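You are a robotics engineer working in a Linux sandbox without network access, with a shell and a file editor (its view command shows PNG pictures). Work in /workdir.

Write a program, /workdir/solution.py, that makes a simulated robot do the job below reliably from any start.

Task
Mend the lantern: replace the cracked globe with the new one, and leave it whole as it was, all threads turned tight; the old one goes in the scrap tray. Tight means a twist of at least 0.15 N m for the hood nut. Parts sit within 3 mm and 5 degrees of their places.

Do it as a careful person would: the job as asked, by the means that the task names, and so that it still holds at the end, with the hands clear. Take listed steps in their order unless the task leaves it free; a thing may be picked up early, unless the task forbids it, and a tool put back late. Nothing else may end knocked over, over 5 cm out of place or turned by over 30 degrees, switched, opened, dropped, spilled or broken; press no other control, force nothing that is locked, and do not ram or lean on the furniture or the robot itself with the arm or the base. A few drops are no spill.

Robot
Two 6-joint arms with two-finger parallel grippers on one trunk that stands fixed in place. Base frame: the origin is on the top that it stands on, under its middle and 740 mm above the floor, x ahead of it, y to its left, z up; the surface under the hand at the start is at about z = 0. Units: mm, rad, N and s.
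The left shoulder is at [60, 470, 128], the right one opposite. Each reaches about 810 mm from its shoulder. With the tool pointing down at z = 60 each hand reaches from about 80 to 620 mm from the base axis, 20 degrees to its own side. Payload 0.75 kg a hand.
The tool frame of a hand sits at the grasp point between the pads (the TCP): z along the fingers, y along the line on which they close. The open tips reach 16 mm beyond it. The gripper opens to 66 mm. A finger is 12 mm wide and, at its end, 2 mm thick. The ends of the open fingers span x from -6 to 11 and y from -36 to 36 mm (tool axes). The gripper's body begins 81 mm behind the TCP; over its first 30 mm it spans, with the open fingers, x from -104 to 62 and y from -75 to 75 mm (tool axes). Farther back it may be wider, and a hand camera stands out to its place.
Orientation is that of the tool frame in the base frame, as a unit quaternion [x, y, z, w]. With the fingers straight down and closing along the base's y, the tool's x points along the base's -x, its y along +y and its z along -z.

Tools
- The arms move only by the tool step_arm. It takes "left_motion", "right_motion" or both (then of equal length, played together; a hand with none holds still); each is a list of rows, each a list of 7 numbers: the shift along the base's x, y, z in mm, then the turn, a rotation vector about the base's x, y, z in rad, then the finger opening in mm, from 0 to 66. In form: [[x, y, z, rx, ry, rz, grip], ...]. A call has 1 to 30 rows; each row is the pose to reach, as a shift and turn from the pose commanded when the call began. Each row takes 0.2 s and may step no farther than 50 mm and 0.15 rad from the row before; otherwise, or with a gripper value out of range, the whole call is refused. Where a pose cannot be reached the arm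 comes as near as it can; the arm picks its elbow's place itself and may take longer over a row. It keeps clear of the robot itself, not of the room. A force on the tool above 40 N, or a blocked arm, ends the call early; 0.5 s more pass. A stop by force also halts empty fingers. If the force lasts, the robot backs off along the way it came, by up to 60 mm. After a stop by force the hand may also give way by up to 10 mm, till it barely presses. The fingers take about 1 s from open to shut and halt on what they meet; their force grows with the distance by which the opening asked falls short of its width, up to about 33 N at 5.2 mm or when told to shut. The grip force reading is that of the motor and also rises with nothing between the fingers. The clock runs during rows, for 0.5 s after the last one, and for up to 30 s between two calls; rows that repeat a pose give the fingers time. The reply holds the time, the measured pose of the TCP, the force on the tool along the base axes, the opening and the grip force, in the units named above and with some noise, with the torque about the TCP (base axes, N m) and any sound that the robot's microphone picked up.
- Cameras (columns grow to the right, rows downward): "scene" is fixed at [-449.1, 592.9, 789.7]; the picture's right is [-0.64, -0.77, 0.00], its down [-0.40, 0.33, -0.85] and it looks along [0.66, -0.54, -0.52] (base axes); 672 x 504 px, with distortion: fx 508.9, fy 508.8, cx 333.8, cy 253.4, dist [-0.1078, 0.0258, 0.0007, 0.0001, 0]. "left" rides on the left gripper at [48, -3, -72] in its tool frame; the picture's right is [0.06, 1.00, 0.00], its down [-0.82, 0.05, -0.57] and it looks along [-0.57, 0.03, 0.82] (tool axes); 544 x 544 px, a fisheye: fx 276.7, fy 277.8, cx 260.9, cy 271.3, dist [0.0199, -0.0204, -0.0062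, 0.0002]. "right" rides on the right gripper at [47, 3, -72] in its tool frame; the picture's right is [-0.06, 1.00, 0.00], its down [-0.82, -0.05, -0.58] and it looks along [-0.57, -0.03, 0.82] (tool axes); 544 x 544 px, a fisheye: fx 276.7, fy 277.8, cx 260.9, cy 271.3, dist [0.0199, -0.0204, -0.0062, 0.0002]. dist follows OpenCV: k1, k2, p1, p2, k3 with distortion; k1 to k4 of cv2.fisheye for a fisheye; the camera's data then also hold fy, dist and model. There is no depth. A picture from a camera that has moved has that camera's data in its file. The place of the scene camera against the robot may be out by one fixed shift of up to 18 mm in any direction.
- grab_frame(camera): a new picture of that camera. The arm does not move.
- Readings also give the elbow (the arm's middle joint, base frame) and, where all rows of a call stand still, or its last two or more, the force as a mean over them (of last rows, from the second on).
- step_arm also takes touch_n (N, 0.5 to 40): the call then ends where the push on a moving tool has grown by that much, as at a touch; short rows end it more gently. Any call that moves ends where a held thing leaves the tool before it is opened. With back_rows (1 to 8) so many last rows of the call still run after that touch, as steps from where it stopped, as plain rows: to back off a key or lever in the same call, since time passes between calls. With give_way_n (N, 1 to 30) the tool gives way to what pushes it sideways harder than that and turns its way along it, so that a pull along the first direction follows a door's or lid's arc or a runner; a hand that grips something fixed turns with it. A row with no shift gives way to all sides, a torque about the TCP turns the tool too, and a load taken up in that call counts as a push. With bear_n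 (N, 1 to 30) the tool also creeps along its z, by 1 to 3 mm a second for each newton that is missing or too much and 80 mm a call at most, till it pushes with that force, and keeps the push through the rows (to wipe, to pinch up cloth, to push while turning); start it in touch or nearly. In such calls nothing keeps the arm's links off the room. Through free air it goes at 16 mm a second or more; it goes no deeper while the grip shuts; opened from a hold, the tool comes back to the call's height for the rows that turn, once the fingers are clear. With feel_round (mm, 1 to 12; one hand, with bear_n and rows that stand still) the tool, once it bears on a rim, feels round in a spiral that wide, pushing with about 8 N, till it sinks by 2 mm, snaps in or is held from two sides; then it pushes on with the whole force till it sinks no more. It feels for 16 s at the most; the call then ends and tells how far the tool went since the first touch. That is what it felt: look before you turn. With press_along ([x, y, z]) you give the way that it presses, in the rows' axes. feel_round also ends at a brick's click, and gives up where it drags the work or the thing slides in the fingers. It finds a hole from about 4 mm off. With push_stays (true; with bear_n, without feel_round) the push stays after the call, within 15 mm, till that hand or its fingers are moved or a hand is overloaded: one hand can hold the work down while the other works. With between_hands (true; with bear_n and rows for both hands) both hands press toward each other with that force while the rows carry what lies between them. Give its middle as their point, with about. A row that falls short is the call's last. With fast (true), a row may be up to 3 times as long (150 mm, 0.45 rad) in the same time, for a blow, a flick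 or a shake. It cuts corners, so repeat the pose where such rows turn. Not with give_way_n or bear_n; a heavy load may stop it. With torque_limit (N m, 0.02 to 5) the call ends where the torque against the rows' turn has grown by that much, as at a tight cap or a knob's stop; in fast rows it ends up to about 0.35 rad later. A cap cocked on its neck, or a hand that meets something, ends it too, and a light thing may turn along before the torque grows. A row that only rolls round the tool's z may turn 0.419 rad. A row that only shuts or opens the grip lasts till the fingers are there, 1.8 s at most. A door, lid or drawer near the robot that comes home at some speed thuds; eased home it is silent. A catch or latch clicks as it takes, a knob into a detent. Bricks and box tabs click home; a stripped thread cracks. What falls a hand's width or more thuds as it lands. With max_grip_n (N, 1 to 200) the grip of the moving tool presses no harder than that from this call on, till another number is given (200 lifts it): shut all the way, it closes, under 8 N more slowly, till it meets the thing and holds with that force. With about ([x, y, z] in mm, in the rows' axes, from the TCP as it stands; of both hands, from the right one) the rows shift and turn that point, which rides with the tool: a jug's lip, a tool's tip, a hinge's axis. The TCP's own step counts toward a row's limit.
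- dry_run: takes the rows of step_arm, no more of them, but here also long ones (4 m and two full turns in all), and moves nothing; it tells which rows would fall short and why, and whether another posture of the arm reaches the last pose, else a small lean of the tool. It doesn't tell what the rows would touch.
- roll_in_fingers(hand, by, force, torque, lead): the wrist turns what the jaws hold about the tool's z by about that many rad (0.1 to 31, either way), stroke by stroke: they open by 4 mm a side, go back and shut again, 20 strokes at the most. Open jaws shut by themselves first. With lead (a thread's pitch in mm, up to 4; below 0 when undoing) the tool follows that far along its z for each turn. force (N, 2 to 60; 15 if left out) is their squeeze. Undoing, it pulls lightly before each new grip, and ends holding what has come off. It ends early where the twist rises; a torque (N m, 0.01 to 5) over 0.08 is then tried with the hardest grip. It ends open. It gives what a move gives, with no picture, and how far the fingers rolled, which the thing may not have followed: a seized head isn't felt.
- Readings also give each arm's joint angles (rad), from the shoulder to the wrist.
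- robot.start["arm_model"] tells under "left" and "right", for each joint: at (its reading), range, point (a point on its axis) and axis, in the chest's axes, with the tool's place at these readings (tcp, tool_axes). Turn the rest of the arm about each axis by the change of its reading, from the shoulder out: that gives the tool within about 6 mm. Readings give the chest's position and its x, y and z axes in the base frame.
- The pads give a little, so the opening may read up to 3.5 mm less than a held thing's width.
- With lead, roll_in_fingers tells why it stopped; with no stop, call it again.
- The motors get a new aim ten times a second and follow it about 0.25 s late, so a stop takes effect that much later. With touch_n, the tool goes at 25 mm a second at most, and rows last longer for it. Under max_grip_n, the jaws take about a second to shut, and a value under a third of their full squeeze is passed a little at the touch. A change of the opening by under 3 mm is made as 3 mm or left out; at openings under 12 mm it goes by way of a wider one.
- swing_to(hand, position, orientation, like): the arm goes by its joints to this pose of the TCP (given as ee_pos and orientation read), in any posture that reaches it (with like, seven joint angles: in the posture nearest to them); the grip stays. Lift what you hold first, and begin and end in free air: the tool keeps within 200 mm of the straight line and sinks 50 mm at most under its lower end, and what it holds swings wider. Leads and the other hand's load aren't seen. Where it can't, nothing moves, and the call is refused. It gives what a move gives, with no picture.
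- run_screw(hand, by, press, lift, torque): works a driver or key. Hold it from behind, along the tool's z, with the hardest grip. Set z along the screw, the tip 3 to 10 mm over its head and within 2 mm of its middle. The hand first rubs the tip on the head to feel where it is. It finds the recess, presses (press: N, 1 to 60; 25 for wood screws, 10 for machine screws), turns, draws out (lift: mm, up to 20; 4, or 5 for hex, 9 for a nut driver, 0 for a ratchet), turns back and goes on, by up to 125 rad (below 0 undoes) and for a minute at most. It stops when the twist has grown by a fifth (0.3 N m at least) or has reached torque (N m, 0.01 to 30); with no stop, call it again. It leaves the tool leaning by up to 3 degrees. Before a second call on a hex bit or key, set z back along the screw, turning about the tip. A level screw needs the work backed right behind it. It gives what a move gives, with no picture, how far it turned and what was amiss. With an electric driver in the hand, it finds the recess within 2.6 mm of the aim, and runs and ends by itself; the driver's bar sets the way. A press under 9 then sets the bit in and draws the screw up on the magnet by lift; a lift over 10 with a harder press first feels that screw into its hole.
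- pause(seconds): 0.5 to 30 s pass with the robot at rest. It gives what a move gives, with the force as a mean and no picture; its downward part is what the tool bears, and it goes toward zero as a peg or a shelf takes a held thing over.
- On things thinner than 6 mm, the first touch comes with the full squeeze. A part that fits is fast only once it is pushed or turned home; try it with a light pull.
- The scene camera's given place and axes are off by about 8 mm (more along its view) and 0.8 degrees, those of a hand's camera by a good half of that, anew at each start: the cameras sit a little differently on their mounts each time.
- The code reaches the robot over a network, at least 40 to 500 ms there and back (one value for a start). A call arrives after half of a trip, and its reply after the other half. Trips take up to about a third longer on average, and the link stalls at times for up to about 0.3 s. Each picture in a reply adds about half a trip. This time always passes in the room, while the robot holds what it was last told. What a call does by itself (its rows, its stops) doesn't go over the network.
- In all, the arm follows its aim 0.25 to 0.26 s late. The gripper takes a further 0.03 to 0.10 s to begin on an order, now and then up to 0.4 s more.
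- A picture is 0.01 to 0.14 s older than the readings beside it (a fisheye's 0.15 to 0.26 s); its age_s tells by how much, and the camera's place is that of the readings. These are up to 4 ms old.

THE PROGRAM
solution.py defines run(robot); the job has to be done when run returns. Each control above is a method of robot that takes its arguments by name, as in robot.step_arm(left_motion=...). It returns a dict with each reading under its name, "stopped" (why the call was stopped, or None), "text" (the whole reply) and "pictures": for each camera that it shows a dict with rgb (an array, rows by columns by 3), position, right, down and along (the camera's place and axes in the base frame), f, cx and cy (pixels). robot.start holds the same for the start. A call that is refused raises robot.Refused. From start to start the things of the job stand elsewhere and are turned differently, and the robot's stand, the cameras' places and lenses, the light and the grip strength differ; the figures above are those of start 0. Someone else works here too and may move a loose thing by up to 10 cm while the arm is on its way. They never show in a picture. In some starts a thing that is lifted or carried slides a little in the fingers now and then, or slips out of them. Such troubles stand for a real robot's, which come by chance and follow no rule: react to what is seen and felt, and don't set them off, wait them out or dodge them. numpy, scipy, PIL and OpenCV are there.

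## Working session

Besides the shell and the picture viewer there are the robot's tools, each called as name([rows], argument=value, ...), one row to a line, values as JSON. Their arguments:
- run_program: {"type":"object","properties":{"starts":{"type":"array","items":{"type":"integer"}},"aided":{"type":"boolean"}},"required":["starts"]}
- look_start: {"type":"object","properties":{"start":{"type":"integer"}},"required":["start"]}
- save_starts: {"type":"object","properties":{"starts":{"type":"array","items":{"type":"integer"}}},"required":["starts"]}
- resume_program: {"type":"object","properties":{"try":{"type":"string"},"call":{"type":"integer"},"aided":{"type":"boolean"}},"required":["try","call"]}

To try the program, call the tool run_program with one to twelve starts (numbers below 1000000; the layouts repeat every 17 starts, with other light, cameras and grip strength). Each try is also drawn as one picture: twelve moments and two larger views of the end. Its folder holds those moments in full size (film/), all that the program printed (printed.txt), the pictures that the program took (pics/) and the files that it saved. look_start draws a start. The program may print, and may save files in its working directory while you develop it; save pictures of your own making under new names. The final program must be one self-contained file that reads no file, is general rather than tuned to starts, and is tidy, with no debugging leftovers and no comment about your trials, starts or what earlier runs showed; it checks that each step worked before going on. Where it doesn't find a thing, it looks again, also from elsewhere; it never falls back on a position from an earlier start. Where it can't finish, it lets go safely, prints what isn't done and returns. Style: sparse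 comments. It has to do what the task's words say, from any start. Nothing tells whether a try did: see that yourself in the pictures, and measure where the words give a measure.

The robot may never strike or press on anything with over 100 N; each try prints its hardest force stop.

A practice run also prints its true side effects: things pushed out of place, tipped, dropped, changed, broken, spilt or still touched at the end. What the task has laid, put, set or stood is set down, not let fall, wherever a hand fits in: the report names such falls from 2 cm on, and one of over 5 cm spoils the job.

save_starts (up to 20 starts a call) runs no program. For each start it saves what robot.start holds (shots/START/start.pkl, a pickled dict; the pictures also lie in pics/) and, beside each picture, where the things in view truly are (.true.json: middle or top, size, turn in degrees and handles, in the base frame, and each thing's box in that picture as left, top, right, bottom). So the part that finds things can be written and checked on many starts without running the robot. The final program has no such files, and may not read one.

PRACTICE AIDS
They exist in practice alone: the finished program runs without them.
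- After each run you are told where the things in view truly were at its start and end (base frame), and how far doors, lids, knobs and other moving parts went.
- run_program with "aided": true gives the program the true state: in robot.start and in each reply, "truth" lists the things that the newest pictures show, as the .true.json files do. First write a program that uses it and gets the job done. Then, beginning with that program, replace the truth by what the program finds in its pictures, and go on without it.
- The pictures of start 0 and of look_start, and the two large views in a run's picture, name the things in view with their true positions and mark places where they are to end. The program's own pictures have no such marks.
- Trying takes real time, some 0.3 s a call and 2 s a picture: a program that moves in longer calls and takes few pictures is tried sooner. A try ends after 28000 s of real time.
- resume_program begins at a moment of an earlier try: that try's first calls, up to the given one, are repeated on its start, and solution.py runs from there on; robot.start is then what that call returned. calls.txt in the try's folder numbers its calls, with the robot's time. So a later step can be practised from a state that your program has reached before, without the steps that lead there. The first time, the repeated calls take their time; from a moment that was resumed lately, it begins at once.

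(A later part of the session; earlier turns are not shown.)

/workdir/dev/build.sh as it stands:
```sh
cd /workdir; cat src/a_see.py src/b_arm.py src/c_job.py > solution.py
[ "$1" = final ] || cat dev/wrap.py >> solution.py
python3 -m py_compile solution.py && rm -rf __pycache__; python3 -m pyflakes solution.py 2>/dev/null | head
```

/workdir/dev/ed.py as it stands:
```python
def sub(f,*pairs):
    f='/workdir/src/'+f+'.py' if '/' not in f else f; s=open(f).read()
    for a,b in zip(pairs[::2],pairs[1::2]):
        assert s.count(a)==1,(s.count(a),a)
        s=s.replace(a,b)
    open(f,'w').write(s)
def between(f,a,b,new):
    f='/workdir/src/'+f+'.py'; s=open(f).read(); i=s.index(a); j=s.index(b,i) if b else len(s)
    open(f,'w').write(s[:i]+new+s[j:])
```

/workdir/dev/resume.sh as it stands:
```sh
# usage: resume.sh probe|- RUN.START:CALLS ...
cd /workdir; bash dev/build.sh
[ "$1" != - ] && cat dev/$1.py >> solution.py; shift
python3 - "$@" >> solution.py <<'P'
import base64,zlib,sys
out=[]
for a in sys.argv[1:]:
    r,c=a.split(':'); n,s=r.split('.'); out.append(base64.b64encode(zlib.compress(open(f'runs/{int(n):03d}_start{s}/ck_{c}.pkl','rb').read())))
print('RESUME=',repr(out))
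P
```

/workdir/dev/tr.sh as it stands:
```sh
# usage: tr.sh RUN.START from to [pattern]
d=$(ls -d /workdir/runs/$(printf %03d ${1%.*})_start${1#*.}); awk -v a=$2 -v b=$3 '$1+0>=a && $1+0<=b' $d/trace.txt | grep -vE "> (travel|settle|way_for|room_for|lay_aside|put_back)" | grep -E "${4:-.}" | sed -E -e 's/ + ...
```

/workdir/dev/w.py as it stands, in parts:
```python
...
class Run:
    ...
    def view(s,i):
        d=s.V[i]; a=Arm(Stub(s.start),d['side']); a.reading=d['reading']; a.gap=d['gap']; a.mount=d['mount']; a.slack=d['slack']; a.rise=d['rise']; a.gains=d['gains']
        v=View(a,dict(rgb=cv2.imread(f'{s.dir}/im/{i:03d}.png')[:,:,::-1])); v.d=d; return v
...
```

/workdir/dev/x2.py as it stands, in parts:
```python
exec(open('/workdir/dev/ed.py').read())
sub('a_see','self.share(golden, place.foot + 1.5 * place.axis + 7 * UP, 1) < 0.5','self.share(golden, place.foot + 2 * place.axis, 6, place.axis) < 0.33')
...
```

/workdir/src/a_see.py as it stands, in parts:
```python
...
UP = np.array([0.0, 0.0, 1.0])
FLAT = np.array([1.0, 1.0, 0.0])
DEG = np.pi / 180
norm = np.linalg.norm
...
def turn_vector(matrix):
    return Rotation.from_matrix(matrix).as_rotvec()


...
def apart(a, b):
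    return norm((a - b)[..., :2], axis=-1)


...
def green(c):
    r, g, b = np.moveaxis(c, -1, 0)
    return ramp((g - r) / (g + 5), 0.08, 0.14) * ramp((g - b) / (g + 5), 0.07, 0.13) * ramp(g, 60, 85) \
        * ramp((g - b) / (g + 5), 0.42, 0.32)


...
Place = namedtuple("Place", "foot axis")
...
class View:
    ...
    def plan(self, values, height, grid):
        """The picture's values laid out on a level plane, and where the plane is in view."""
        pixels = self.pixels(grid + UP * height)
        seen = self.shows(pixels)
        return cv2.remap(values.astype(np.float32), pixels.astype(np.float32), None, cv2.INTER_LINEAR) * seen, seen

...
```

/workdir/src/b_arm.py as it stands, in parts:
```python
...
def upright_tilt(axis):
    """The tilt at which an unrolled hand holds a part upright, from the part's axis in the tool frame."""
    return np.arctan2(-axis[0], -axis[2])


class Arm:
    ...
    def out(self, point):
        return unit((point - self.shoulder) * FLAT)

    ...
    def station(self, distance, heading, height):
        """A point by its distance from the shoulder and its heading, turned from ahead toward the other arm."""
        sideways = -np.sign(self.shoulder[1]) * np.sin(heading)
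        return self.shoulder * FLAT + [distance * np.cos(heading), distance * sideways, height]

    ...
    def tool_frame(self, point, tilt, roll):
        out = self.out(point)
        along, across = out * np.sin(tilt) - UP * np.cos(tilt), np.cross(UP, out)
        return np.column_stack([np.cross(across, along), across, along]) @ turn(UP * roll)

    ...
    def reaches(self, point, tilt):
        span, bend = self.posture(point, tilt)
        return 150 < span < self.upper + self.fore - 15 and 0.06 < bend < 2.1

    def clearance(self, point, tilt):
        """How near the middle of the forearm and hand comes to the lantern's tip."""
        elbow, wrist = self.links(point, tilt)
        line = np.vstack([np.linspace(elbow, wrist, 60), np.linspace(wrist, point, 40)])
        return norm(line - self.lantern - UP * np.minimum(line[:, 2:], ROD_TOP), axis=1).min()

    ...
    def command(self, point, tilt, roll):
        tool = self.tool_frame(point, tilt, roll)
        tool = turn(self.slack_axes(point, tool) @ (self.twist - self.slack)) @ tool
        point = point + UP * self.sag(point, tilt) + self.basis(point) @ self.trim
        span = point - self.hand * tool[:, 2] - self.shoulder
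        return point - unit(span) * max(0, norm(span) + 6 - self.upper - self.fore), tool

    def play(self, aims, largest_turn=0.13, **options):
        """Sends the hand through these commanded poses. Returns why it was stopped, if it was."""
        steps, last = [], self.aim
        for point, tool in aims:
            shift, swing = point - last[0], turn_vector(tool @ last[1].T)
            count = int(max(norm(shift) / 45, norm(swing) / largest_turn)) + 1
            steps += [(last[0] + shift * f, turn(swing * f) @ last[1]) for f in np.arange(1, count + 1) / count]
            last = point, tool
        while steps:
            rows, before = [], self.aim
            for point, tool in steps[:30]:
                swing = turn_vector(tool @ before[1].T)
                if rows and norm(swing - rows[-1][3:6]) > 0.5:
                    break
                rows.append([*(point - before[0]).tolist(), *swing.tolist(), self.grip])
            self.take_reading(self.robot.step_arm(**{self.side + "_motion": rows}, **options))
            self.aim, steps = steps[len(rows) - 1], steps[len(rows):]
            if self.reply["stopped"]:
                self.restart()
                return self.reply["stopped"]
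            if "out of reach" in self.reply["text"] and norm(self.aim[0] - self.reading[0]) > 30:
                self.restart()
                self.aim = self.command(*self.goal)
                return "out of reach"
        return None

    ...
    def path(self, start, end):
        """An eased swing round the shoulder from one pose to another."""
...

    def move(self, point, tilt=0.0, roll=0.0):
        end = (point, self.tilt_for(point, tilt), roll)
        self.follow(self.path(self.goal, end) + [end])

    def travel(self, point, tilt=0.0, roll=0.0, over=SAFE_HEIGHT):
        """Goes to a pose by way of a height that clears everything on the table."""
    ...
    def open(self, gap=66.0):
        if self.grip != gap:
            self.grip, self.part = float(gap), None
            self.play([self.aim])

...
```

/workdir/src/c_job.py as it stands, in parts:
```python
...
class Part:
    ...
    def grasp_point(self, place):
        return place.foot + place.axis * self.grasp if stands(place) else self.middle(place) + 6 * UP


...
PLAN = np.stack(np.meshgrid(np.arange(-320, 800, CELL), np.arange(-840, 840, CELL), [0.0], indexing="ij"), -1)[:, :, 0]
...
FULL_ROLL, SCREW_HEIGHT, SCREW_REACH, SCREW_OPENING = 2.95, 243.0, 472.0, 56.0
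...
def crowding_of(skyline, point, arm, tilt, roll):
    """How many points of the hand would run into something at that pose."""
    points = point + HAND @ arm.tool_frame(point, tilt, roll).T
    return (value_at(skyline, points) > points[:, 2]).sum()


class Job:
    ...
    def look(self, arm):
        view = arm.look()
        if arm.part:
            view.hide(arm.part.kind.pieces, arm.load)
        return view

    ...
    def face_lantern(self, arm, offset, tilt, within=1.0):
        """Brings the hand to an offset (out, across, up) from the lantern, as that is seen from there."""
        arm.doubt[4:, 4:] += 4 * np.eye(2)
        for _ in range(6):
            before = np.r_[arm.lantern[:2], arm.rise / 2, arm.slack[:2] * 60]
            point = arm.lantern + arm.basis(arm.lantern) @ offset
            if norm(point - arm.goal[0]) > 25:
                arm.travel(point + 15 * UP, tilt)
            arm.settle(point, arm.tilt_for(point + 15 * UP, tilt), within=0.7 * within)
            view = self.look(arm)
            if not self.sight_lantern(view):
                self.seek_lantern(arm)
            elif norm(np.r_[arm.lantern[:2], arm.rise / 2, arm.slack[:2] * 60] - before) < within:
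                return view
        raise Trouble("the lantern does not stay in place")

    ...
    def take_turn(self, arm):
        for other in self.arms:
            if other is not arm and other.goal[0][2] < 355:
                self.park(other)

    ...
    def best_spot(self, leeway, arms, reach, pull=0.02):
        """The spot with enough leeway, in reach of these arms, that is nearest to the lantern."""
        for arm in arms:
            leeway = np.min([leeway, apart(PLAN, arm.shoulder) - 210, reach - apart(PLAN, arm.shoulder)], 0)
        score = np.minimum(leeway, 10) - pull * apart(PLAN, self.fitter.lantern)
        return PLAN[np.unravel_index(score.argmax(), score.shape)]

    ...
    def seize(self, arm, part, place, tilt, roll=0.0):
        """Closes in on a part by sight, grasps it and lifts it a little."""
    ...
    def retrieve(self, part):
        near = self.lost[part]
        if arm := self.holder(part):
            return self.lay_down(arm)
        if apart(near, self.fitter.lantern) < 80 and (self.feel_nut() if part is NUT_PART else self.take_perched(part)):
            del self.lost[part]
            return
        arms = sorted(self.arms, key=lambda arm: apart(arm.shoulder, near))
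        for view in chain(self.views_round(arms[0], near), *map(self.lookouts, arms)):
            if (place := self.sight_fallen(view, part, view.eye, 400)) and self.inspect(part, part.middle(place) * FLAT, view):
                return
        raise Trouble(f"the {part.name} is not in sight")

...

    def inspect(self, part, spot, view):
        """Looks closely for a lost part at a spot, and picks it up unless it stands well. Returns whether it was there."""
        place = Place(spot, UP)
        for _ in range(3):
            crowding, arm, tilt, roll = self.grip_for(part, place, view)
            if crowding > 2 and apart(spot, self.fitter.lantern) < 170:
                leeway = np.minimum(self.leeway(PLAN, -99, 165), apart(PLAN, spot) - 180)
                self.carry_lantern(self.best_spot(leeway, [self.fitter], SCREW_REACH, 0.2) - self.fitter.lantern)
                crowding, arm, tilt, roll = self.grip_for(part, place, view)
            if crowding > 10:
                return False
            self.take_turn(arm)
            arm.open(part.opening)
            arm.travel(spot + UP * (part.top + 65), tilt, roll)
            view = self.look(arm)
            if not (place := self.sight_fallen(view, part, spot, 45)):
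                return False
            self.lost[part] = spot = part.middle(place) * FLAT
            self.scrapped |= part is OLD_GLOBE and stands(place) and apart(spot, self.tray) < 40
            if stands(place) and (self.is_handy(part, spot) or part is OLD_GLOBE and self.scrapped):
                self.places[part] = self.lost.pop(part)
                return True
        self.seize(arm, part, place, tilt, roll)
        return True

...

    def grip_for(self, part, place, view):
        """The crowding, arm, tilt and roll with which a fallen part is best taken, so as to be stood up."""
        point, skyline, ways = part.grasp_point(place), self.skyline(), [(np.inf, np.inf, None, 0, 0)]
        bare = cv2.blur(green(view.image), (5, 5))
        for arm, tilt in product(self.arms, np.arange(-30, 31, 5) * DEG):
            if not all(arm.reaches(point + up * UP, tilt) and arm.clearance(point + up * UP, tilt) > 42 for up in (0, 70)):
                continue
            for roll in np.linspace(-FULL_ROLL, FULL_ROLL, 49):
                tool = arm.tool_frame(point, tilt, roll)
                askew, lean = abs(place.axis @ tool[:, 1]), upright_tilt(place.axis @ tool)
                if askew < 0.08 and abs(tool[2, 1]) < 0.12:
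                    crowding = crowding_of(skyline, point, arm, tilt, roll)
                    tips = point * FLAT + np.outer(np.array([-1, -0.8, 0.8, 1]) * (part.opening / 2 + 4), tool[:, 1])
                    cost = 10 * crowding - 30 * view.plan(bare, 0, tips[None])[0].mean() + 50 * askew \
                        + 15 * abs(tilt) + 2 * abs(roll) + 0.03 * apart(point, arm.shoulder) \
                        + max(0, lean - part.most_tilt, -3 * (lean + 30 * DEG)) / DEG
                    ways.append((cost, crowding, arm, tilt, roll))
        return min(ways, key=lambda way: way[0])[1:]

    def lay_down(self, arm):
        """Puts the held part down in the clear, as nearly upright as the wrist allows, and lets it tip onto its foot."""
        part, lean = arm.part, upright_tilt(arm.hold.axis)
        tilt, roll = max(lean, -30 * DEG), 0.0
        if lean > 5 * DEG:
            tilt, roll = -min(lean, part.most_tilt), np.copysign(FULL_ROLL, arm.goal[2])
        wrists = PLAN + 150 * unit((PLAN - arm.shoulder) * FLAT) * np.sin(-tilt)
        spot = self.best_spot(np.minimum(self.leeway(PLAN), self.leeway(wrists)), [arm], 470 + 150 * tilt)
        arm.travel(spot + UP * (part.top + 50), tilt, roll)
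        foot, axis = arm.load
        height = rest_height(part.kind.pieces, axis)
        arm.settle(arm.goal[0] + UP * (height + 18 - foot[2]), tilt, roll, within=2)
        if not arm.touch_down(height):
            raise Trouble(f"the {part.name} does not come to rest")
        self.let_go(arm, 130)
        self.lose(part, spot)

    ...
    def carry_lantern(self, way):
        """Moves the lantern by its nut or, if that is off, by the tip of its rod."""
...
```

resume_program(try="029_start52", call=144)

```text
start 52: the program ran to its end; ended at 527 s after 92 calls; force stops 0; side effects: none; picture: runs/033_start52/film.png
truly, at the start (base frame, mm): canister lantern middle [266.0, -38.0, 118.0], turned -66.0 degrees; new globe middle [60.0, -262.0, 35.0], turned -72.0 degrees; lantern hood middle [253.0, -44.0, 206.0], turned -66.0 degrees; hood nut middle [253.0, -44.0, 232.0], turned -66.0 degrees; cracked globe middle [253.0, -44.0, 159.0], turned -66.0 degrees; scrap tray top [206.0, 161.0, 4.0], turned -93.0 degrees; leaflet middle [419.0, -385.0, 133.0], turned -82.0 degrees
truly, at the end (base frame, mm): canister lantern middle [265.0, -39.0, 118.0], turned -61.0 degrees; new globe middle [60.0, -262.0, 35.0], turned -72.0 degrees; lantern hood middle [252.0, -46.0, 206.0], turned -61.0 degrees; hood nut middle [153.0, -399.0, 12.0], turned 81.0 degrees; cracked globe middle [252.0, -46.0, 159.0], turned -61.0 degrees; scrap tray top [206.0, 161.0, 4.0], turned -93.0 degrees; leaflet middle [419.0, -385.0, 133.0], turned -82.0 degrees
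Setback: the nut slipped out of the right hand.
Setback: the right arm was stopped: out of reach.
Setback: the right arm was stopped: out of reach.
Not done: the cracked globe is not in the scrap tray; the new globe is not on the lantern; the nut is not on the lantern; the nut is not tightened.
sim 527 real 223 calls 236 views 19
```

resume_program(try="029_start57", call=141)

```text
start 57: the program ran to its end; ended at 348 s after 53 calls; force stops 0; side effects: none; picture: runs/034_start57/film.png
truly, at the start (base frame, mm): canister lantern middle [252.0, -222.0, 118.0], turned -108.0 degrees; new globe middle [469.0, -336.0, 35.0], turned 136.0 degrees; lantern hood middle [238.0, -218.0, 206.0], turned -108.0 degrees; hood nut middle [238.0, -218.0, 232.0], turned -108.0 degrees; cracked globe middle [238.0, -218.0, 159.0], turned -108.0 degrees; scrap tray top [216.0, 54.0, 4.0], turned -13.0 degrees
truly, at the end (base frame, mm): 
Setback: the right arm was stopped: out of reach.
Setback: the right arm was stopped: out of reach.
Not done: the cracked globe is not in the scrap tray; the new globe is not on the lantern; the nut is not on the lantern; the nut is not tightened.
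sim 348 real 96 calls 194 views 11
```

resume_program(try="029_start60", call=139)

```text
start 60: the program ran to its end; ended at 324 s after 33 calls; force stops 0; side effects: none; picture: runs/035_start60/film.png
truly, at the start (base frame, mm): canister lantern middle [167.0, -98.0, 118.0], turned -115.0 degrees; new globe middle [314.0, -153.0, 35.0], turned 97.0 degrees; lantern hood middle [154.0, -92.0, 206.0], turned -115.0 degrees; hood nut middle [154.0, -92.0, 232.0], turned -115.0 degrees; cracked globe middle [154.0, -92.0, 159.0], turned -115.0 degrees; scrap tray top [282.0, 87.0, 4.0], turned -90.0 degrees; leaflet middle [519.0, -393.0, 133.0], turned -88.0 degrees
truly, at the end (base frame, mm): canister lantern middle [171.0, -96.0, 118.0], turned -111.0 degrees; new globe middle [314.0, -153.0, 35.0], turned 97.0 degrees; lantern hood middle [157.0, -91.0, 206.0], turned -111.0 degrees; hood nut middle [176.0, -448.0, 12.0], turned -142.0 degrees; cracked globe middle [157.0, -91.0, 159.0], turned -111.0 degrees; scrap tray top [282.0, 87.0, 4.0], turned -90.0 degrees; leaflet middle [519.0, -393.0, 133.0], turned -88.0 degrees
Setback: the right arm was stopped: out of reach.
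Setback: the right arm was stopped: out of reach.
Not done: the cracked globe is not in the scrap tray; the new globe is not on the lantern; the nut is not on the lantern; the nut is not tightened.
sim 324 real 75 calls 172 views 8
```

resume_program(try="029_start62", call=137)

```text
start 62: the program ran to its end; ended at 260 s after 18 calls; force stops 0; side effects: none; picture: runs/036_start62/film.png
truly, at the start (base frame, mm): canister lantern middle [227.0, -193.0, 118.0], turned -13.0 degrees; new globe middle [393.0, -391.0, 35.0], turned 31.0 degrees; lantern hood middle [224.0, -206.0, 206.0], turned -13.0 degrees; hood nut middle [224.0, -206.0, 232.0], turned -13.0 degrees; cracked globe middle [224.0, -206.0, 159.0], turned -13.0 degrees; scrap tray top [158.0, 69.0, 4.0], turned -14.0 degrees; leaflet middle [519.0, -138.0, 133.0], turned -49.0 degrees
truly, at the end (base frame, mm): canister lantern middle [229.0, -192.0, 118.0], turned -12.0 degrees; new globe middle [393.0, -391.0, 35.0], turned 31.0 degrees; lantern hood middle [226.0, -207.0, 206.0], turned -12.0 degrees; cracked globe middle [226.0, -207.0, 159.0], turned -12.0 degrees; scrap tray top [158.0, 69.0, 4.0], turned -14.0 degrees
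Setback: the right arm was stopped: out of reach.
Setback: the right arm was stopped: out of reach.
Not done: the cracked globe is not in the scrap tray; the new globe is not on the lantern; the nut is not on the lantern; the nut is not tightened.
sim 260 real 33 calls 155 views 2
```

resume_program(try="029_start51", call=143)

```text
start 51: the program ran to its end; ended at 452 s after 117 calls; force stops 0; side effects: none; picture: runs/037_start51/film.png
truly, at the start (base frame, mm): canister lantern middle [178.0, -130.0, 118.0], turned -40.0 degrees; new globe middle [166.0, -319.0, 35.0], turned 104.0 degrees; lantern hood middle [169.0, -141.0, 206.0], turned -40.0 degrees; hood nut middle [169.0, -141.0, 232.0], turned -40.0 degrees; cracked globe middle [169.0, -141.0, 159.0], turned -40.0 degrees; scrap tray top [235.0, 155.0, 4.0], turned -110.0 degrees; leaflet middle [445.0, -377.0, 133.0], turned -79.0 degrees
truly, at the end (base frame, mm): canister lantern middle [180.0, -101.0, 118.0], turned -18.0 degrees; new globe middle [166.0, -319.0, 35.0], turned 104.0 degrees; lantern hood middle [176.0, -115.0, 206.0], turned -17.0 degrees; hood nut middle [176.0, -114.0, 238.0], turned 6.0 degrees; cracked globe middle [176.0, -115.0, 159.0], turned -18.0 degrees; scrap tray top [235.0, 155.0, 4.0], turned -110.0 degrees; leaflet middle [445.0, -377.0, 133.0], turned -79.0 degrees
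Setback: the nut is not in sight.
Setback: the nut is not in sight.
Not done: the cracked globe is not in the scrap tray; the new globe is not on the lantern; the nut is not on the lantern; the nut is not tightened.
sim 452 real 204 calls 260 views 46
```

```bash
cd /workdir && W=150 bash dev/tr.sh 33.52 0 999 "TROUBLE|find_fallen|grip_for \(|check_hold|touch_down|shut|!!|lay_down" | head -50; echo; W=170 bash dev/tr.sh 37.51 0 290 | head -24;  for r in 34.57 35.60 36.62; do echo $r; W=260 bash dev/tr.sh $r 0 999 "TROUBLE|find_fallen|grip_for \(|check_hold|touch_down|shut|!!|lay_down" | head -12; done
```

```text
 280.1 find_fallen v0 NUT_KIND [205.7 -149.5 12.4] [0.56, 0.83, 0.0]
 280.1 grip_for (0,R,0.52,0.00)
 285.4 find_fallen v1 NUT_KIND [205.7 -141.7 20.] [-0.0, -0.0, -1.0]
 285.4 grip_for (0,R,0.35,-2.95)
 300.2 find_fallen v2 NUT_KIND [208.6 -138.7 20.] [-0.0, -0.0, -1.0]
 300.2 grip_for (0,R,0.35,-2.95)
 304.4 find_fallen v3 NUT_KIND [208.5 -138.5 20.] [-0.0, -0.0, -1.0]
 318.1 shut r [206.6 -141.2 19.2] t20 r-2.95 off [-0.7 1. -1.3] rot [0.2 -0.2 0.2] trim [0.1 -2.9 -0.9] gap 24.3 Tz -0.08
 320.9 check_hold v5 Fit([207.3 -143.3 51.5] tilt[-8.3 -4.4] [0. 0.8] n35) hold [5.7 0.3 -1.6] [-25.5 -0.7 51.3]
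 320.9 > lay_down R 
 341.2 touch_down True foot [154.7 -286. 13.2] lantern [252.9 -47.6]
 366.0 find_fallen v6 NUT_KIND [158.4 -286.1 12.4] [-0.56, -0.83, -0.0]
 366.0 grip_for (0,R,0.00,0.00)
 370.2 find_fallen v7 NUT_KIND [156.8 -286.4 12.4] [-0.56, -0.83, -0.0]
 370.2 grip_for (0,R,0.26,-2.95)
 385.4 find_fallen v8 NUT_KIND [155.7 -283.6 12.4] [-0.44, -0.9, 0.0]
 385.4 grip_for (0,R,0.35,0.00)
 400.2 find_fallen v9 NUT_KIND [155.3 -287.3 12.4] [-0.59, -0.81, -0.0]
 417.4 !! text right hand out of reach, approached as far as the arm can: row 1 (row 1: the arm would meet the robot's body; short by 4.0 mm and 0.0 r
 419.2 shut r [149.4 -295.4 17.5] t20 off [-0.1 -1.2 3.8] rot [-0.3 0. -0.2] trim [0.7 -3.3 5.1] gap 23.9 Tz 0.01
 423.2 !! step_arm stopped in row 10 (right hand): the held thing left the tool; the commanded pose is now the measured one None
 423.2 !! TROUBLE the nut slipped out of the right hand
 436.2 find_fallen v11 NUT_KIND [147.1 -396.5 12.4] [0.85, -0.53, 0.0]
 436.2 grip_for (0,R,-0.09,0.00)
 441.0 !! text right hand out of reach, approached as far as the arm can: row 12 (row 12: the arm would meet the robot's body; short by 5.0 mm and 0.0
 441.0 find_fallen v12 NUT_KIND [165. -403.7 12.4] [-0.98, 0.17, -0.0]
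 441.0 grip_for (0,R,-0.09,-2.34)
 454.3 find_fallen v13 NUT_KIND [166.9 -403.6 12.4] [-0.98, 0.19, 0.0]
 454.3 grip_for (0,R,-0.09,-2.34)
 457.7 find_fallen v14 NUT_KIND [167.3 -403.8 12.4] [-0.98, 0.18, 0.0]
 460.7 !! text right hand out of reach, approached as far as the arm can: row 1 (row 1: the arm would meet the robot's body; short by 7.0 mm and 0.0 r
 460.7 !! TROUBLE the right arm was stopped: out of reach
 478.2 find_fallen v15 NUT_KIND [156.1 -392. 12.4] [-0.31, -0.95, -0.0]
 478.2 grip_for (0,R,-0.09,0.00)
 484.2 !! text right hand out of reach, approached as far as the arm can: row 11 (row 11: the arm would meet the robot's body; short by 8.0 mm and 0.0
 484.2 find_fallen v16 NUT_KIND [165. -404.8 12.4] [-0.98, 0.22, -0.0]
 484.2 grip_for (0,R,-0.09,-2.34)
 497.8 find_fallen v17 NUT_KIND [166.9 -403.6 12.4] [-0.99, 0.16, 0.0]
 497.8 grip_for (0,R,-0.09,-2.34)
 501.7 find_fallen v18 NUT_KIND [167.3 -403.7 12.4] [-0.99, 0.17, 0.0]
 505.4 !! text right hand out of reach, approached as far as the arm can: row 1 (row 1: the arm would meet the robot's body; short by 8.0 mm and 0.0 r
 505.4 !! TROUBLE the right arm was stopped: out of reach

 222.2 next_step CK 143 retrieve (nut)
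 222.2 > retrieve nut 
 226.8 r [99.5 -185. 305.] t0 off [-4.9 1. 13.6] rot [0.2 -2.2 -0.1] trim [-2.7 -1.3 -1.4] gap 46.2 Tz 0.09
 226.8 find_fallen v0 NUT_KIND [282.1 97.9 12.4] [0.93, 0.36, -0.0]
 226.8 > inspect nut [291.5 101.5 0.] v0 
 226.8 > grip_for nut ([291.5 101.5 0.],[0. 0. 1.]) v0 
 226.8 grip_for (0,L,0.00,-0.86)
 226.8 > park R 
 232.6 r [307.4 -435.2 360.] t0 off [-3. -0.5 10.7] rot [0.1 -1.5 0.5] trim [-2.7 -1.3 -1.4] gap 46.2 Tz 0.02
 233.6 open l [307.4 435.2 360.] t2 off [0.7 0.3 7.] rot [-0. 0.9 -0.1] trim [0. 0. 0.] gap 45.9 Tz -0.01
 238.8 l [291.5 101.5 85.] t0 r-0.86 off [-2. 0.1 5.] rot [-0.1 0.6 -0.] trim [0. 0. 0.] gap 45.9 Tz -0.07
 238.8 find_fallen v1 NUT_KIND None None
 238.8 > park L 
 245.1 l [307.4 435.2 360.] t2 off [3.8 -1.1 7.] rot [0.2 1. -0.1] trim [0. 0. 0.] gap 45.9 Tz 0.08
 248.5 r [198.8 -269.5 305.] t0 off [-2.9 -0.7 9.8] rot [0.3 -2. -0.4] trim [-2.7 -1.3 -1.4] gap 46.2 Tz -0.05
 248.5 find_fallen v2 NUT_KIND None None
 252.4 r [-19.1 -239.2 305.] t0 off [-1.4 0.4 9.8] rot [0.2 -1.9 -0.] trim [-2.7 -1.3 -1.4] gap 46.2 Tz 0.09
 252.4 find_fallen v3 NUT_KIND None None
 255.8 r [220.8 -111.1 305.] t0 off [-5.3 3.8 13.5] rot [0. -1.5 0.7] trim [-2.7 -1.3 -1.4] gap 46.2 Tz 0.06
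 255.8 find_fallen v4 NUT_KIND None None
 259.7 r [330.3 -397.5 350.] t0 off [-1.4 0.3 11.1] rot [0.2 -1.6 0.4] trim [-2.7 -1.3 -1.4] gap 46.2 Tz -0.02
 259.7 find_fallen v5 NUT_KIND None None
 262.6 r [257.8 -272. 350.] t0 off [-2.5 -1.4 11.2] rot [0.2 -1.7 -0.3] trim [-2.7 -1.3 -1.4] gap 46.2 Tz -0.05
 262.6 find_fallen v6 NUT_KIND None None
34.57
 270.1 shut r [234.5 -215. 243.] t0 off [-0.8 0.1 -0.8] rot [-0.1 -0.4 0.2] trim [0.4 -1.3 -8.2] gap 5.4 Tz 0.0
 276.4 find_fallen v2 NUT_KIND [121. -355. 12.4] [-0.99, -0.13, -0.0]
 276.4 grip_for (0,R,-0.09,0.00)
 283.0 find_fallen v3 NUT_KIND [108.7 -357. 20.] [-0.0, -0.0, -1.0]
 283.0 grip_for (0,R,-0.17,0.00)
 286.1 !! text right hand out of reach, approached as far as the arm can: row 2 (row 2: the arm would meet the robot's body; short by 2.0 mm and 0.052 rad)
 286.1 find_fallen v4 NUT_KIND [108.7 -357.1 20.] [-0.0, -0.0, -1.0]
 286.1 grip_for (0,R,-0.17,0.00)
 289.2 find_fallen v5 NUT_KIND [108.8 -357. 20.] [-0.0, -0.0, -1.0]
 291.8 !! text right hand out of reach, approached as far as the arm can: row 1 (row 1: the arm would meet the robot's body; short by 10.0 mm and 0.0 rad)
 293.5 !! text right hand out of reach, approached as far as the arm can: row 5 (row 5: the arm would meet the robot's body; short by 5.0 mm and 0.017 rad)
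 293.5 !! TROUBLE the right arm was stopped: out of reach
35.60
 242.0 find_fallen v0 NUT_KIND [179.1 -458.4 12.4] [-0.5, 0.87, -0.0]
 242.0 grip_for (0,R,-0.09,0.00)
 247.2 !! text right hand out of reach, approached as far as the arm can: row 16 (row 16: the arm would meet the robot's body; short by 14.0 mm and 0.0 rad)
 247.2 find_fallen v1 NUT_KIND [179.5 -455.2 12.4] [-0.43, 0.9, -0.0]
 247.2 grip_for (0,R,-0.09,-1.84)
 258.2 find_fallen v2 NUT_KIND [182.8 -454.2 12.4] [-0.6, 0.8, 0.0]
 258.2 grip_for (0,R,-0.09,-1.97)
 261.8 find_fallen v3 NUT_KIND [182.5 -454. 12.4] [-0.6, 0.8, 0.0]
 264.2 !! text right hand out of reach, approached as far as the arm can: row 1 (row 1: the arm would meet the robot's body; short by 9.0 mm and 0.0 rad)
 264.2 !! TROUBLE the right arm was stopped: out of reach
 277.4 find_fallen v4 NUT_KIND [184.4 -442.5 12.4] [-0.98, -0.18, -0.0]
 277.4 grip_for (0,R,-0.09,0.00)
36.62
 223.8 find_fallen v0 NUT_KIND [-89.9 -108.6 12.4] [-0.91, -0.41, -0.0]
 223.8 grip_for (0,R,0.00,0.00)
 227.3 !! text right hand out of reach, approached as far as the arm can: row 6 (row 6: the arm would meet the robot's body; short by 7.0 mm and 0.017 rad)
 227.3 !! TROUBLE the right arm was stopped: out of reach
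 240.8 find_fallen v1 NUT_KIND [-90.2 -108.5 12.4] [-0.88, -0.47, -0.0]
 240.8 grip_for (0,R,0.00,0.00)
 246.1 !! text right hand out of reach, approached as far as the arm can: row 6 (row 6: the arm would meet the robot's body; short by 9.0 mm and 0.017 rad)
 246.1 !! TROUBLE the right arm was stopped: out of reach
```

```bash
cd /workdir && cat > dev/p41.py <<'E'
def _m(self):
    a=self.arms[0]; a.open(46)
    def dry(poses):
        rows=[[*(p-a.aim[0]).tolist(),*turn_vector(t@a.aim[1].T).tolist(),a.grip] for p,t in (a.command(*g) for g in poses)]
        return self.robot.dry_run(right_motion=rows)
    p=a.station(125,55*DEG,18); a.travel(a.station(220,55*DEG,305))
    r=dry([(p+70*UP,0,0),(p,0,0)]); print({k:v for k,v in r.items() if k in('text','stopped')},list(r))
    r=dry([(p+70*UP,-.5,0),(p,-.5,0)]); print(r['text'])
    r=dry([(p+70*UP,-.5,2.9),(p,-.5,2.9)]); print(r['text'])
    for roll in (0,1.5,2.9):
        for d in (115,135,160,200):
            p=a.station(d,55*DEG,18); out=''
            for t in range(-40,31,10):
                T=dry([(p+70*UP,t*DEG,roll),(p,t*DEG,roll)])['text']; out+=('B' if 'body' in T else 'x' if 'short' in T else '.')+('r' if a.reaches(p,t*DEG) else ' ')+' '
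            print(roll,d,out)
Job.mend=_m
E
bash dev/resume.sh p41 29.57:141
```

```text
(no output)
```

resume_program(try="029_start57", call=141)

```text
start 57: the program ran to its end; ended at 266 s after 100 calls; force stops 0; side effects: none; picture: runs/038_start57/film.png
truly, at the start (base frame, mm): canister lantern middle [252.0, -222.0, 118.0], turned -108.0 degrees; new globe middle [469.0, -336.0, 35.0], turned 136.0 degrees; lantern hood middle [238.0, -218.0, 206.0], turned -108.0 degrees; hood nut middle [238.0, -218.0, 232.0], turned -108.0 degrees; cracked globe middle [238.0, -218.0, 159.0], turned -108.0 degrees; scrap tray top [216.0, 54.0, 4.0], turned -13.0 degrees
truly, at the end (base frame, mm): 
{'stopped': None, 'text': "right hand would fall short: row 1, 2 (row 1: the arm would meet the robot's body; short by 3.0 mm and 0.0 rad; no clear posture reaches the last pose from here)"} ['stopped', 'text', 'right hand would fall short', 'pictures']
right hand would fall short: row 1, 2 (row 1: the arm would meet the robot's body; short by 8.0 mm and 0.017 rad; no clear posture reaches the last pose from here; it does with the tool turned by [-0.244, -0.017, 0.07] rad about the base axes)
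every row is in reach
0 115 Br Br Br Br B  B  B  B  
0 135 .r .r .r Br Br B  B  B  
0 160 .r .r .r .r .r B  B  B  
0 200 .r .r .r .r .r .r B  B  
1.5 115 Br Br Br Br B  B  B  B  
1.5 135 Br Br Br Br Br B  B  B  
1.5 160 .r .r .r Br Br B  B  B  
1.5 200 .r .r .r .r .r Br B  B  
2.9 115 Br Br Br Br B  B  B  B  
2.9 135 .r .r .r .r Br B  B  B  
2.9 160 .r .r .r .r Br B  B  B  
2.9 200 .r .r .r .r .r .r B  B  
Not done: the cracked globe is not in the scrap tray; the new globe is not on the lantern; the nut is not on the lantern; the nut is not tightened.
sim 246 real 24 calls 241 views 0
```

```bash
cd /workdir && cat > dev/p41.py <<'E'
import re
def _m(self):
    a=self.arms[0]; a.open(46)
    def dry(poses):
        rows=[[*(p-a.aim[0]).tolist(),*turn_vector(t@a.aim[1].T).tolist(),a.grip] for p,t in (a.command(*g) for g in poses)]
        return self.robot.dry_run(right_motion=rows)
    p=a.station(125,55*DEG,18); a.travel(a.station(220,55*DEG,305))
    r=dry([(p+70*UP,0,0),(p,0,0)]); print(r['right hand would fall short'])
    for h in (11,55):
      for roll in (0,2,2.9):
        for d,z in ((108,18),(116,18),(116,36),(124,18)):
            p=a.station(d,h*DEG,z); out=''
            for t in range(-55,-10,10):
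                T=dry([(p+a.out(p)*60+70*UP,t*DEG,roll),(p,t*DEG,roll)])['text']; m=re.search(r'row (\d): (.*?); short by ([\d.]+)',T); out+=(f'{m[1]}{m[2][-4]}{float(m[3]):.0f}' if m else '.').ljust(6)
            print(h,roll,d,z,out)
Job.mend=_m
E
bash dev/resume.sh p41 29.57:141
```

```text
(no output)
```

resume_program(try="029_start57", call=141)

```text
start 57: the program ran to its end; ended at 271 s after 122 calls; force stops 0; side effects: none; picture: runs/039_start57/film.png
truly, at the start (base frame, mm): canister lantern middle [252.0, -222.0, 118.0], turned -108.0 degrees; new globe middle [469.0, -336.0, 35.0], turned 136.0 degrees; lantern hood middle [238.0, -218.0, 206.0], turned -108.0 degrees; hood nut middle [238.0, -218.0, 232.0], turned -108.0 degrees; cracked globe middle [238.0, -218.0, 159.0], turned -108.0 degrees; scrap tray top [216.0, 54.0, 4.0], turned -13.0 degrees
truly, at the end (base frame, mm): 
row 1, 2 (row 1: the arm would meet the robot's body; short by 3.0 mm and 0.0 rad; no clear posture reaches the last pose from here)
11 0 108 18 2b43  2b42  2b41  2b35  2b32  
11 0 116 18 2b29  2b29  2b28  2b18  2b25  
11 0 116 36 2b30  2b29  2b29  2b23  2b20  
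11 0 124 18 .     .     2b3   2b3   2b15  
11 2 108 18 2b59  2b60  2b62  2b62  2b67  
11 2 116 18 2b45  2b46  2b48  2b51  2b58  
11 2 116 36 2b43  2b46  2b48  2b46  2b51  
11 2 124 18 2b32  2b35  2b35  2b38  2b46  
11 2.9 108 18 1d35  1d35  1d34  1d33  1d32  
11 2.9 116 18 1d35  1d35  1d34  1d33  1d32  
11 2.9 116 36 1d33  1d33  1d32  1d32  1d30  
11 2.9 124 18 1d35  1d35  1d34  1d33  1d32  
55 0 108 18 2b51  2b46  2b40  2b37  2b34  
55 0 116 18 2b38  2b33  2b21  2b20  2b26  
55 0 116 36 2b38  2b33  2b28  2b26  2b22  
55 0 124 18 2b25  2b14  .     2b5   2b15  
55 2 108 18 2b56  2b58  2b60  2b62  2b67  
55 2 116 18 2b47  2b48  2b46  2b53  2b59  
55 2 116 36 2b44  2b47  2b46  2b46  2b51  
55 2 124 18 2b34  2b36  2b34  2b40  2b47  
55 2.9 108 18 2b35  2b32  2b23  2b18  2b26  
55 2.9 116 18 .     .     .     2b3   2b15  
55 2.9 116 36 2b21  2b18  2b15  2b8   2b11  
55 2.9 124 18 .     .     .     .     2b3   
Not done: the cracked globe is not in the scrap tray; the new globe is not on the lantern; the nut is not on the lantern; the nut is not tightened.
sim 246 real 29 calls 263 views 0
```

```bash
cd /workdir && cat > dev/x3.py <<'E'
exec(open('/workdir/dev/ed.py').read())
sub('b_arm','''            rows, before = [], self.aim
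            for point, tool in steps[:30]:
                swing = turn_vector(tool @ before[1].T)
                if rows and norm(swing - rows[-1][3:6]) > 0.5:
                    break
                rows.append([*(point - before[0]).tolist(), *swing.tolist(), self.grip])
''','''            rows = []
            for row in (self.row(*step) for step in steps[:30]):
                if rows and norm(np.subtract(row, rows[-1])[3:6]) > 0.5:
                    break
                rows.append(row)
''','''    def play(self''','''    def row(self, point, tool):
        return [*(point - self.aim[0]).tolist(), *turn_vector(tool @ self.aim[1].T).tolist(), self.grip]

    def play(self''','''    def move(self''','''    def can_descend(self, point, tilt, roll):
        """Whether the hand can come straight down to that pose without meeting the robot itself."""
        goals = self.path(self.goal, (point + 120 * UP, tilt, roll))
        goals = goals[::len(goals) // 12 + 1] + [(point + up * UP, tilt, roll) for up in (120, 60, 30, 0)]
        rows = [self.row(*self.command(*goal)) for goal in goals]
        return "fall short" not in self.robot.dry_run(**{self.side + "_motion": rows})["text"]

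    def move(self''')
sub('c_job','self.fitter.lantern) < 80 and','self.fitter.lantern) < 150 and')
between('c_job','    def inspect(self','            view = self.look(arm)\n            if not (place','''    def inspect(self, part, spot, view):
        """Looks closely for a lost part at a spot, and picks it up unless it stands well. Returns whether it was there."""
        arm, place = min(self.arms, key=lambda arm: apart(arm.shoulder, spot)), Place(spot, UP)
        for _ in range(3):
            near_lantern = apart(spot, arm.lantern) < 170
            grip = self.grip_for(arm, part, place, view, 2 if near_lantern else 10)
            if not grip and near_lantern:
                leeway = np.minimum(self.leeway(PLAN, -99, 165), apart(PLAN, spot) - 180)
                self.carry_lantern(self.best_spot(leeway, [self.fitter], SCREW_REACH, 0.2) - self.fitter.lantern)
                grip = self.grip_for(arm, part, place, view, 10)
            if not grip:
                return False
            arm.travel(spot + UP * (part.top + 65), *grip)
''')
sub('c_job','self.seize(arm, part, place, tilt, roll)\n','self.seize(arm, part, place, *grip)\n')
between('c_job','    def grip_for(self','    def lay_down','''    def grip_for(self, arm, part, place, view, most_crowding):
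        """The tilt and roll with which a fallen part is best taken, so as to be stood up; or None."""
        self.take_turn(arm)
        arm.open(part.opening)
        point, skyline, bare, grips = part.grasp_point(place), self.skyline(), cv2.blur(green(view.image), (5, 5)), []
        for tilt, roll in product(np.arange(-40, 31, 10) * DEG, np.linspace(-FULL_ROLL, FULL_ROLL, 31)):
            tool = arm.tool_frame(point, tilt, roll)
            askew, lean = abs(place.axis @ tool[:, 1]), upright_tilt(place.axis @ tool)
            if askew > 0.2 or abs(tool[2, 1]) > 0.125 or not arm.reaches(point, tilt) or arm.clearance(point, tilt) < 42:
                continue
            if (crowding := crowding_of(skyline, point, arm, tilt, roll)) <= most_crowding:
                tips = point * FLAT + np.outer([-1, -0.8, 0.8, 1], tool[:, 1]) * (part.opening / 2 + 4)
                left_over = max(0, lean - part.most_tilt, -3 * (lean + 30 * DEG)) / DEG
                cost = 10 * crowding - 30 * view.plan(bare, 0, tips[None])[0].mean() + 50 * askew + 25 * abs(tilt) + 2 * abs(roll)
                grips.append((cost + left_over, tilt, roll))
        return next((grip for _, *grip in sorted(grips) if arm.can_descend(point, *grip)), None)

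''')
E
python3 dev/x3.py;  bash dev/resume.sh p40 29.52:144 29.57:141 29.60:139 29.62:137 29.51:143 31.68:137 31.69:214 31.71:266 31.76:164 31.83:164 31.74:228
```

```text
(no output)
```

resume_program(try="029_start52", call=144)

```text
start 52: the program ran to its end; ended at 655 s after 173 calls; force stops 0; side effects: none; picture: runs/040_start52/film.png
truly, at the start (base frame, mm): canister lantern middle [266.0, -38.0, 118.0], turned -66.0 degrees; new globe middle [60.0, -262.0, 35.0], turned -72.0 degrees; lantern hood middle [253.0, -44.0, 206.0], turned -66.0 degrees; hood nut middle [253.0, -44.0, 232.0], turned -66.0 degrees; cracked globe middle [253.0, -44.0, 159.0], turned -66.0 degrees; scrap tray top [206.0, 161.0, 4.0], turned -93.0 degrees; leaflet middle [419.0, -385.0, 133.0], turned -82.0 degrees
truly, at the end (base frame, mm): canister lantern middle [265.0, -39.0, 118.0], turned -61.0 degrees; new globe middle [60.0, -262.0, 35.0], turned -72.0 degrees; lantern hood middle [252.0, -46.0, 206.0], turned -61.0 degrees; hood nut middle [141.0, -311.0, 10.0], turned 47.0 degrees; cracked globe middle [252.0, -46.0, 159.0], turned -61.0 degrees; scrap tray top [206.0, 161.0, 4.0], turned -93.0 degrees; leaflet middle [419.0, -385.0, 133.0], turned -82.0 degrees
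Not done: the cracked globe is not in the scrap tray; the new globe is not on the lantern; the nut is not on the lantern; the nut is not tightened.
sim 655 real 355 calls 317 views 28
```

resume_program(try="029_start57", call=141)

```text
start 57: the program ran to its end; ended at 483 s after 143 calls; force stops 0; side effects: none; picture: runs/041_start57/film.png
truly, at the start (base frame, mm): canister lantern middle [252.0, -222.0, 118.0], turned -108.0 degrees; new globe middle [469.0, -336.0, 35.0], turned 136.0 degrees; lantern hood middle [238.0, -218.0, 206.0], turned -108.0 degrees; hood nut middle [238.0, -218.0, 232.0], turned -108.0 degrees; cracked globe middle [238.0, -218.0, 159.0], turned -108.0 degrees; scrap tray top [216.0, 54.0, 4.0], turned -13.0 degrees
truly, at the end (base frame, mm): canister lantern middle [253.0, -221.0, 118.0], turned -102.0 degrees; new globe middle [469.0, -336.0, 35.0], turned 136.0 degrees; lantern hood middle [240.0, -218.0, 206.0], turned -101.0 degrees; hood nut middle [286.0, -455.0, 10.0], turned -128.0 degrees; cracked globe middle [240.0, -218.0, 159.0], turned -102.0 degrees; scrap tray top [216.0, 54.0, 4.0], turned -13.0 degrees
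Not done: the cracked globe is not in the scrap tray; the new globe is not on the lantern; the nut is not on the lantern; the nut is not tightened.
sim 482 real 222 calls 284 views 16
```

resume_program(try="029_start62", call=137)

```text
start 62: the program ran to its end; ended at 261 s after 21 calls; force stops 0; side effects: none; picture: runs/042_start62/film.png
truly, at the start (base frame, mm): canister lantern middle [227.0, -193.0, 118.0], turned -13.0 degrees; new globe middle [393.0, -391.0, 35.0], turned 31.0 degrees; lantern hood middle [224.0, -206.0, 206.0], turned -13.0 degrees; hood nut middle [224.0, -206.0, 232.0], turned -13.0 degrees; cracked globe middle [224.0, -206.0, 159.0], turned -13.0 degrees; scrap tray top [158.0, 69.0, 4.0], turned -14.0 degrees; leaflet middle [519.0, -138.0, 133.0], turned -49.0 degrees
truly, at the end (base frame, mm): canister lantern middle [229.0, -192.0, 118.0], turned -12.0 degrees; new globe middle [393.0, -391.0, 35.0], turned 31.0 degrees; lantern hood middle [226.0, -207.0, 206.0], turned -12.0 degrees; cracked globe middle [226.0, -207.0, 159.0], turned -12.0 degrees; scrap tray top [158.0, 69.0, 4.0], turned -14.0 degrees
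Setback: the right arm was stopped: out of reach.
Setback: the right arm was stopped: out of reach.
Not done: the cracked globe is not in the scrap tray; the new globe is not on the lantern; the nut is not on the lantern; the nut is not tightened.
sim 261 real 36 calls 158 views 2
```

resume_program(try="031_start69", call=214)

```text
start 69: the program ran to its end; ended at 563 s after 73 calls; force stops 0; side effects: none; picture: runs/043_start69/film.png
truly, at the start (base frame, mm): canister lantern middle [266.0, -38.0, 118.0], turned -66.0 degrees; new globe middle [60.0, -262.0, 35.0], turned -72.0 degrees; lantern hood middle [253.0, -44.0, 206.0], turned -66.0 degrees; hood nut middle [253.0, -44.0, 232.0], turned -66.0 degrees; cracked globe middle [253.0, -44.0, 159.0], turned -66.0 degrees; scrap tray top [206.0, 161.0, 4.0], turned -93.0 degrees; leaflet middle [419.0, -385.0, 133.0], turned -82.0 degrees
truly, at the end (base frame, mm): canister lantern middle [352.0, -77.0, 118.0], turned -76.0 degrees; new globe middle [60.0, -262.0, 35.0], turned -72.0 degrees; lantern hood middle [6.0, -160.0, 16.0], turned -31.0 degrees; hood nut middle [170.0, -194.0, 10.0], turned -6.0 degrees; cracked globe middle [311.0, 287.0, 35.0], turned -103.0 degrees; scrap tray top [206.0, 162.0, 4.0], turned -92.0 degrees; leaflet middle [419.0, -385.0, 133.0], turned -82.0 degrees; scrap tray middle [206.0, 162.0, 14.0], turned -92.0 degrees
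Not done: the cracked globe is not in the scrap tray; the new globe is not on the lantern; the hood is not on the lantern; the nut is not on the lantern; the nut is not tightened; the lantern is not back in its place.
sim 563 real 170 calls 287 views 11
```

resume_program(try="031_start71", call=266)

```text
start 71: the program ran to its end; ended at 554 s after 49 calls; force stops 0; side effects: none; picture: runs/044_start71/film.png
truly, at the start (base frame, mm): canister lantern middle [298.0, -46.0, 118.0], turned -130.0 degrees; new globe middle [354.0, -288.0, 35.0], turned -108.0 degrees; lantern hood middle [288.0, -37.0, 206.0], turned -130.0 degrees; hood nut middle [288.0, -37.0, 232.0], turned -130.0 degrees; cracked globe middle [288.0, -37.0, 159.0], turned -130.0 degrees; scrap tray top [229.0, 198.0, 4.0], turned -95.0 degrees
truly, at the end (base frame, mm): 
Not done: the new globe is not on the lantern; the hood is not on the lantern; the nut is not on the lantern; the nut is not tightened; the lantern is not back in its place.
sim 554 real 112 calls 315 views 8
```

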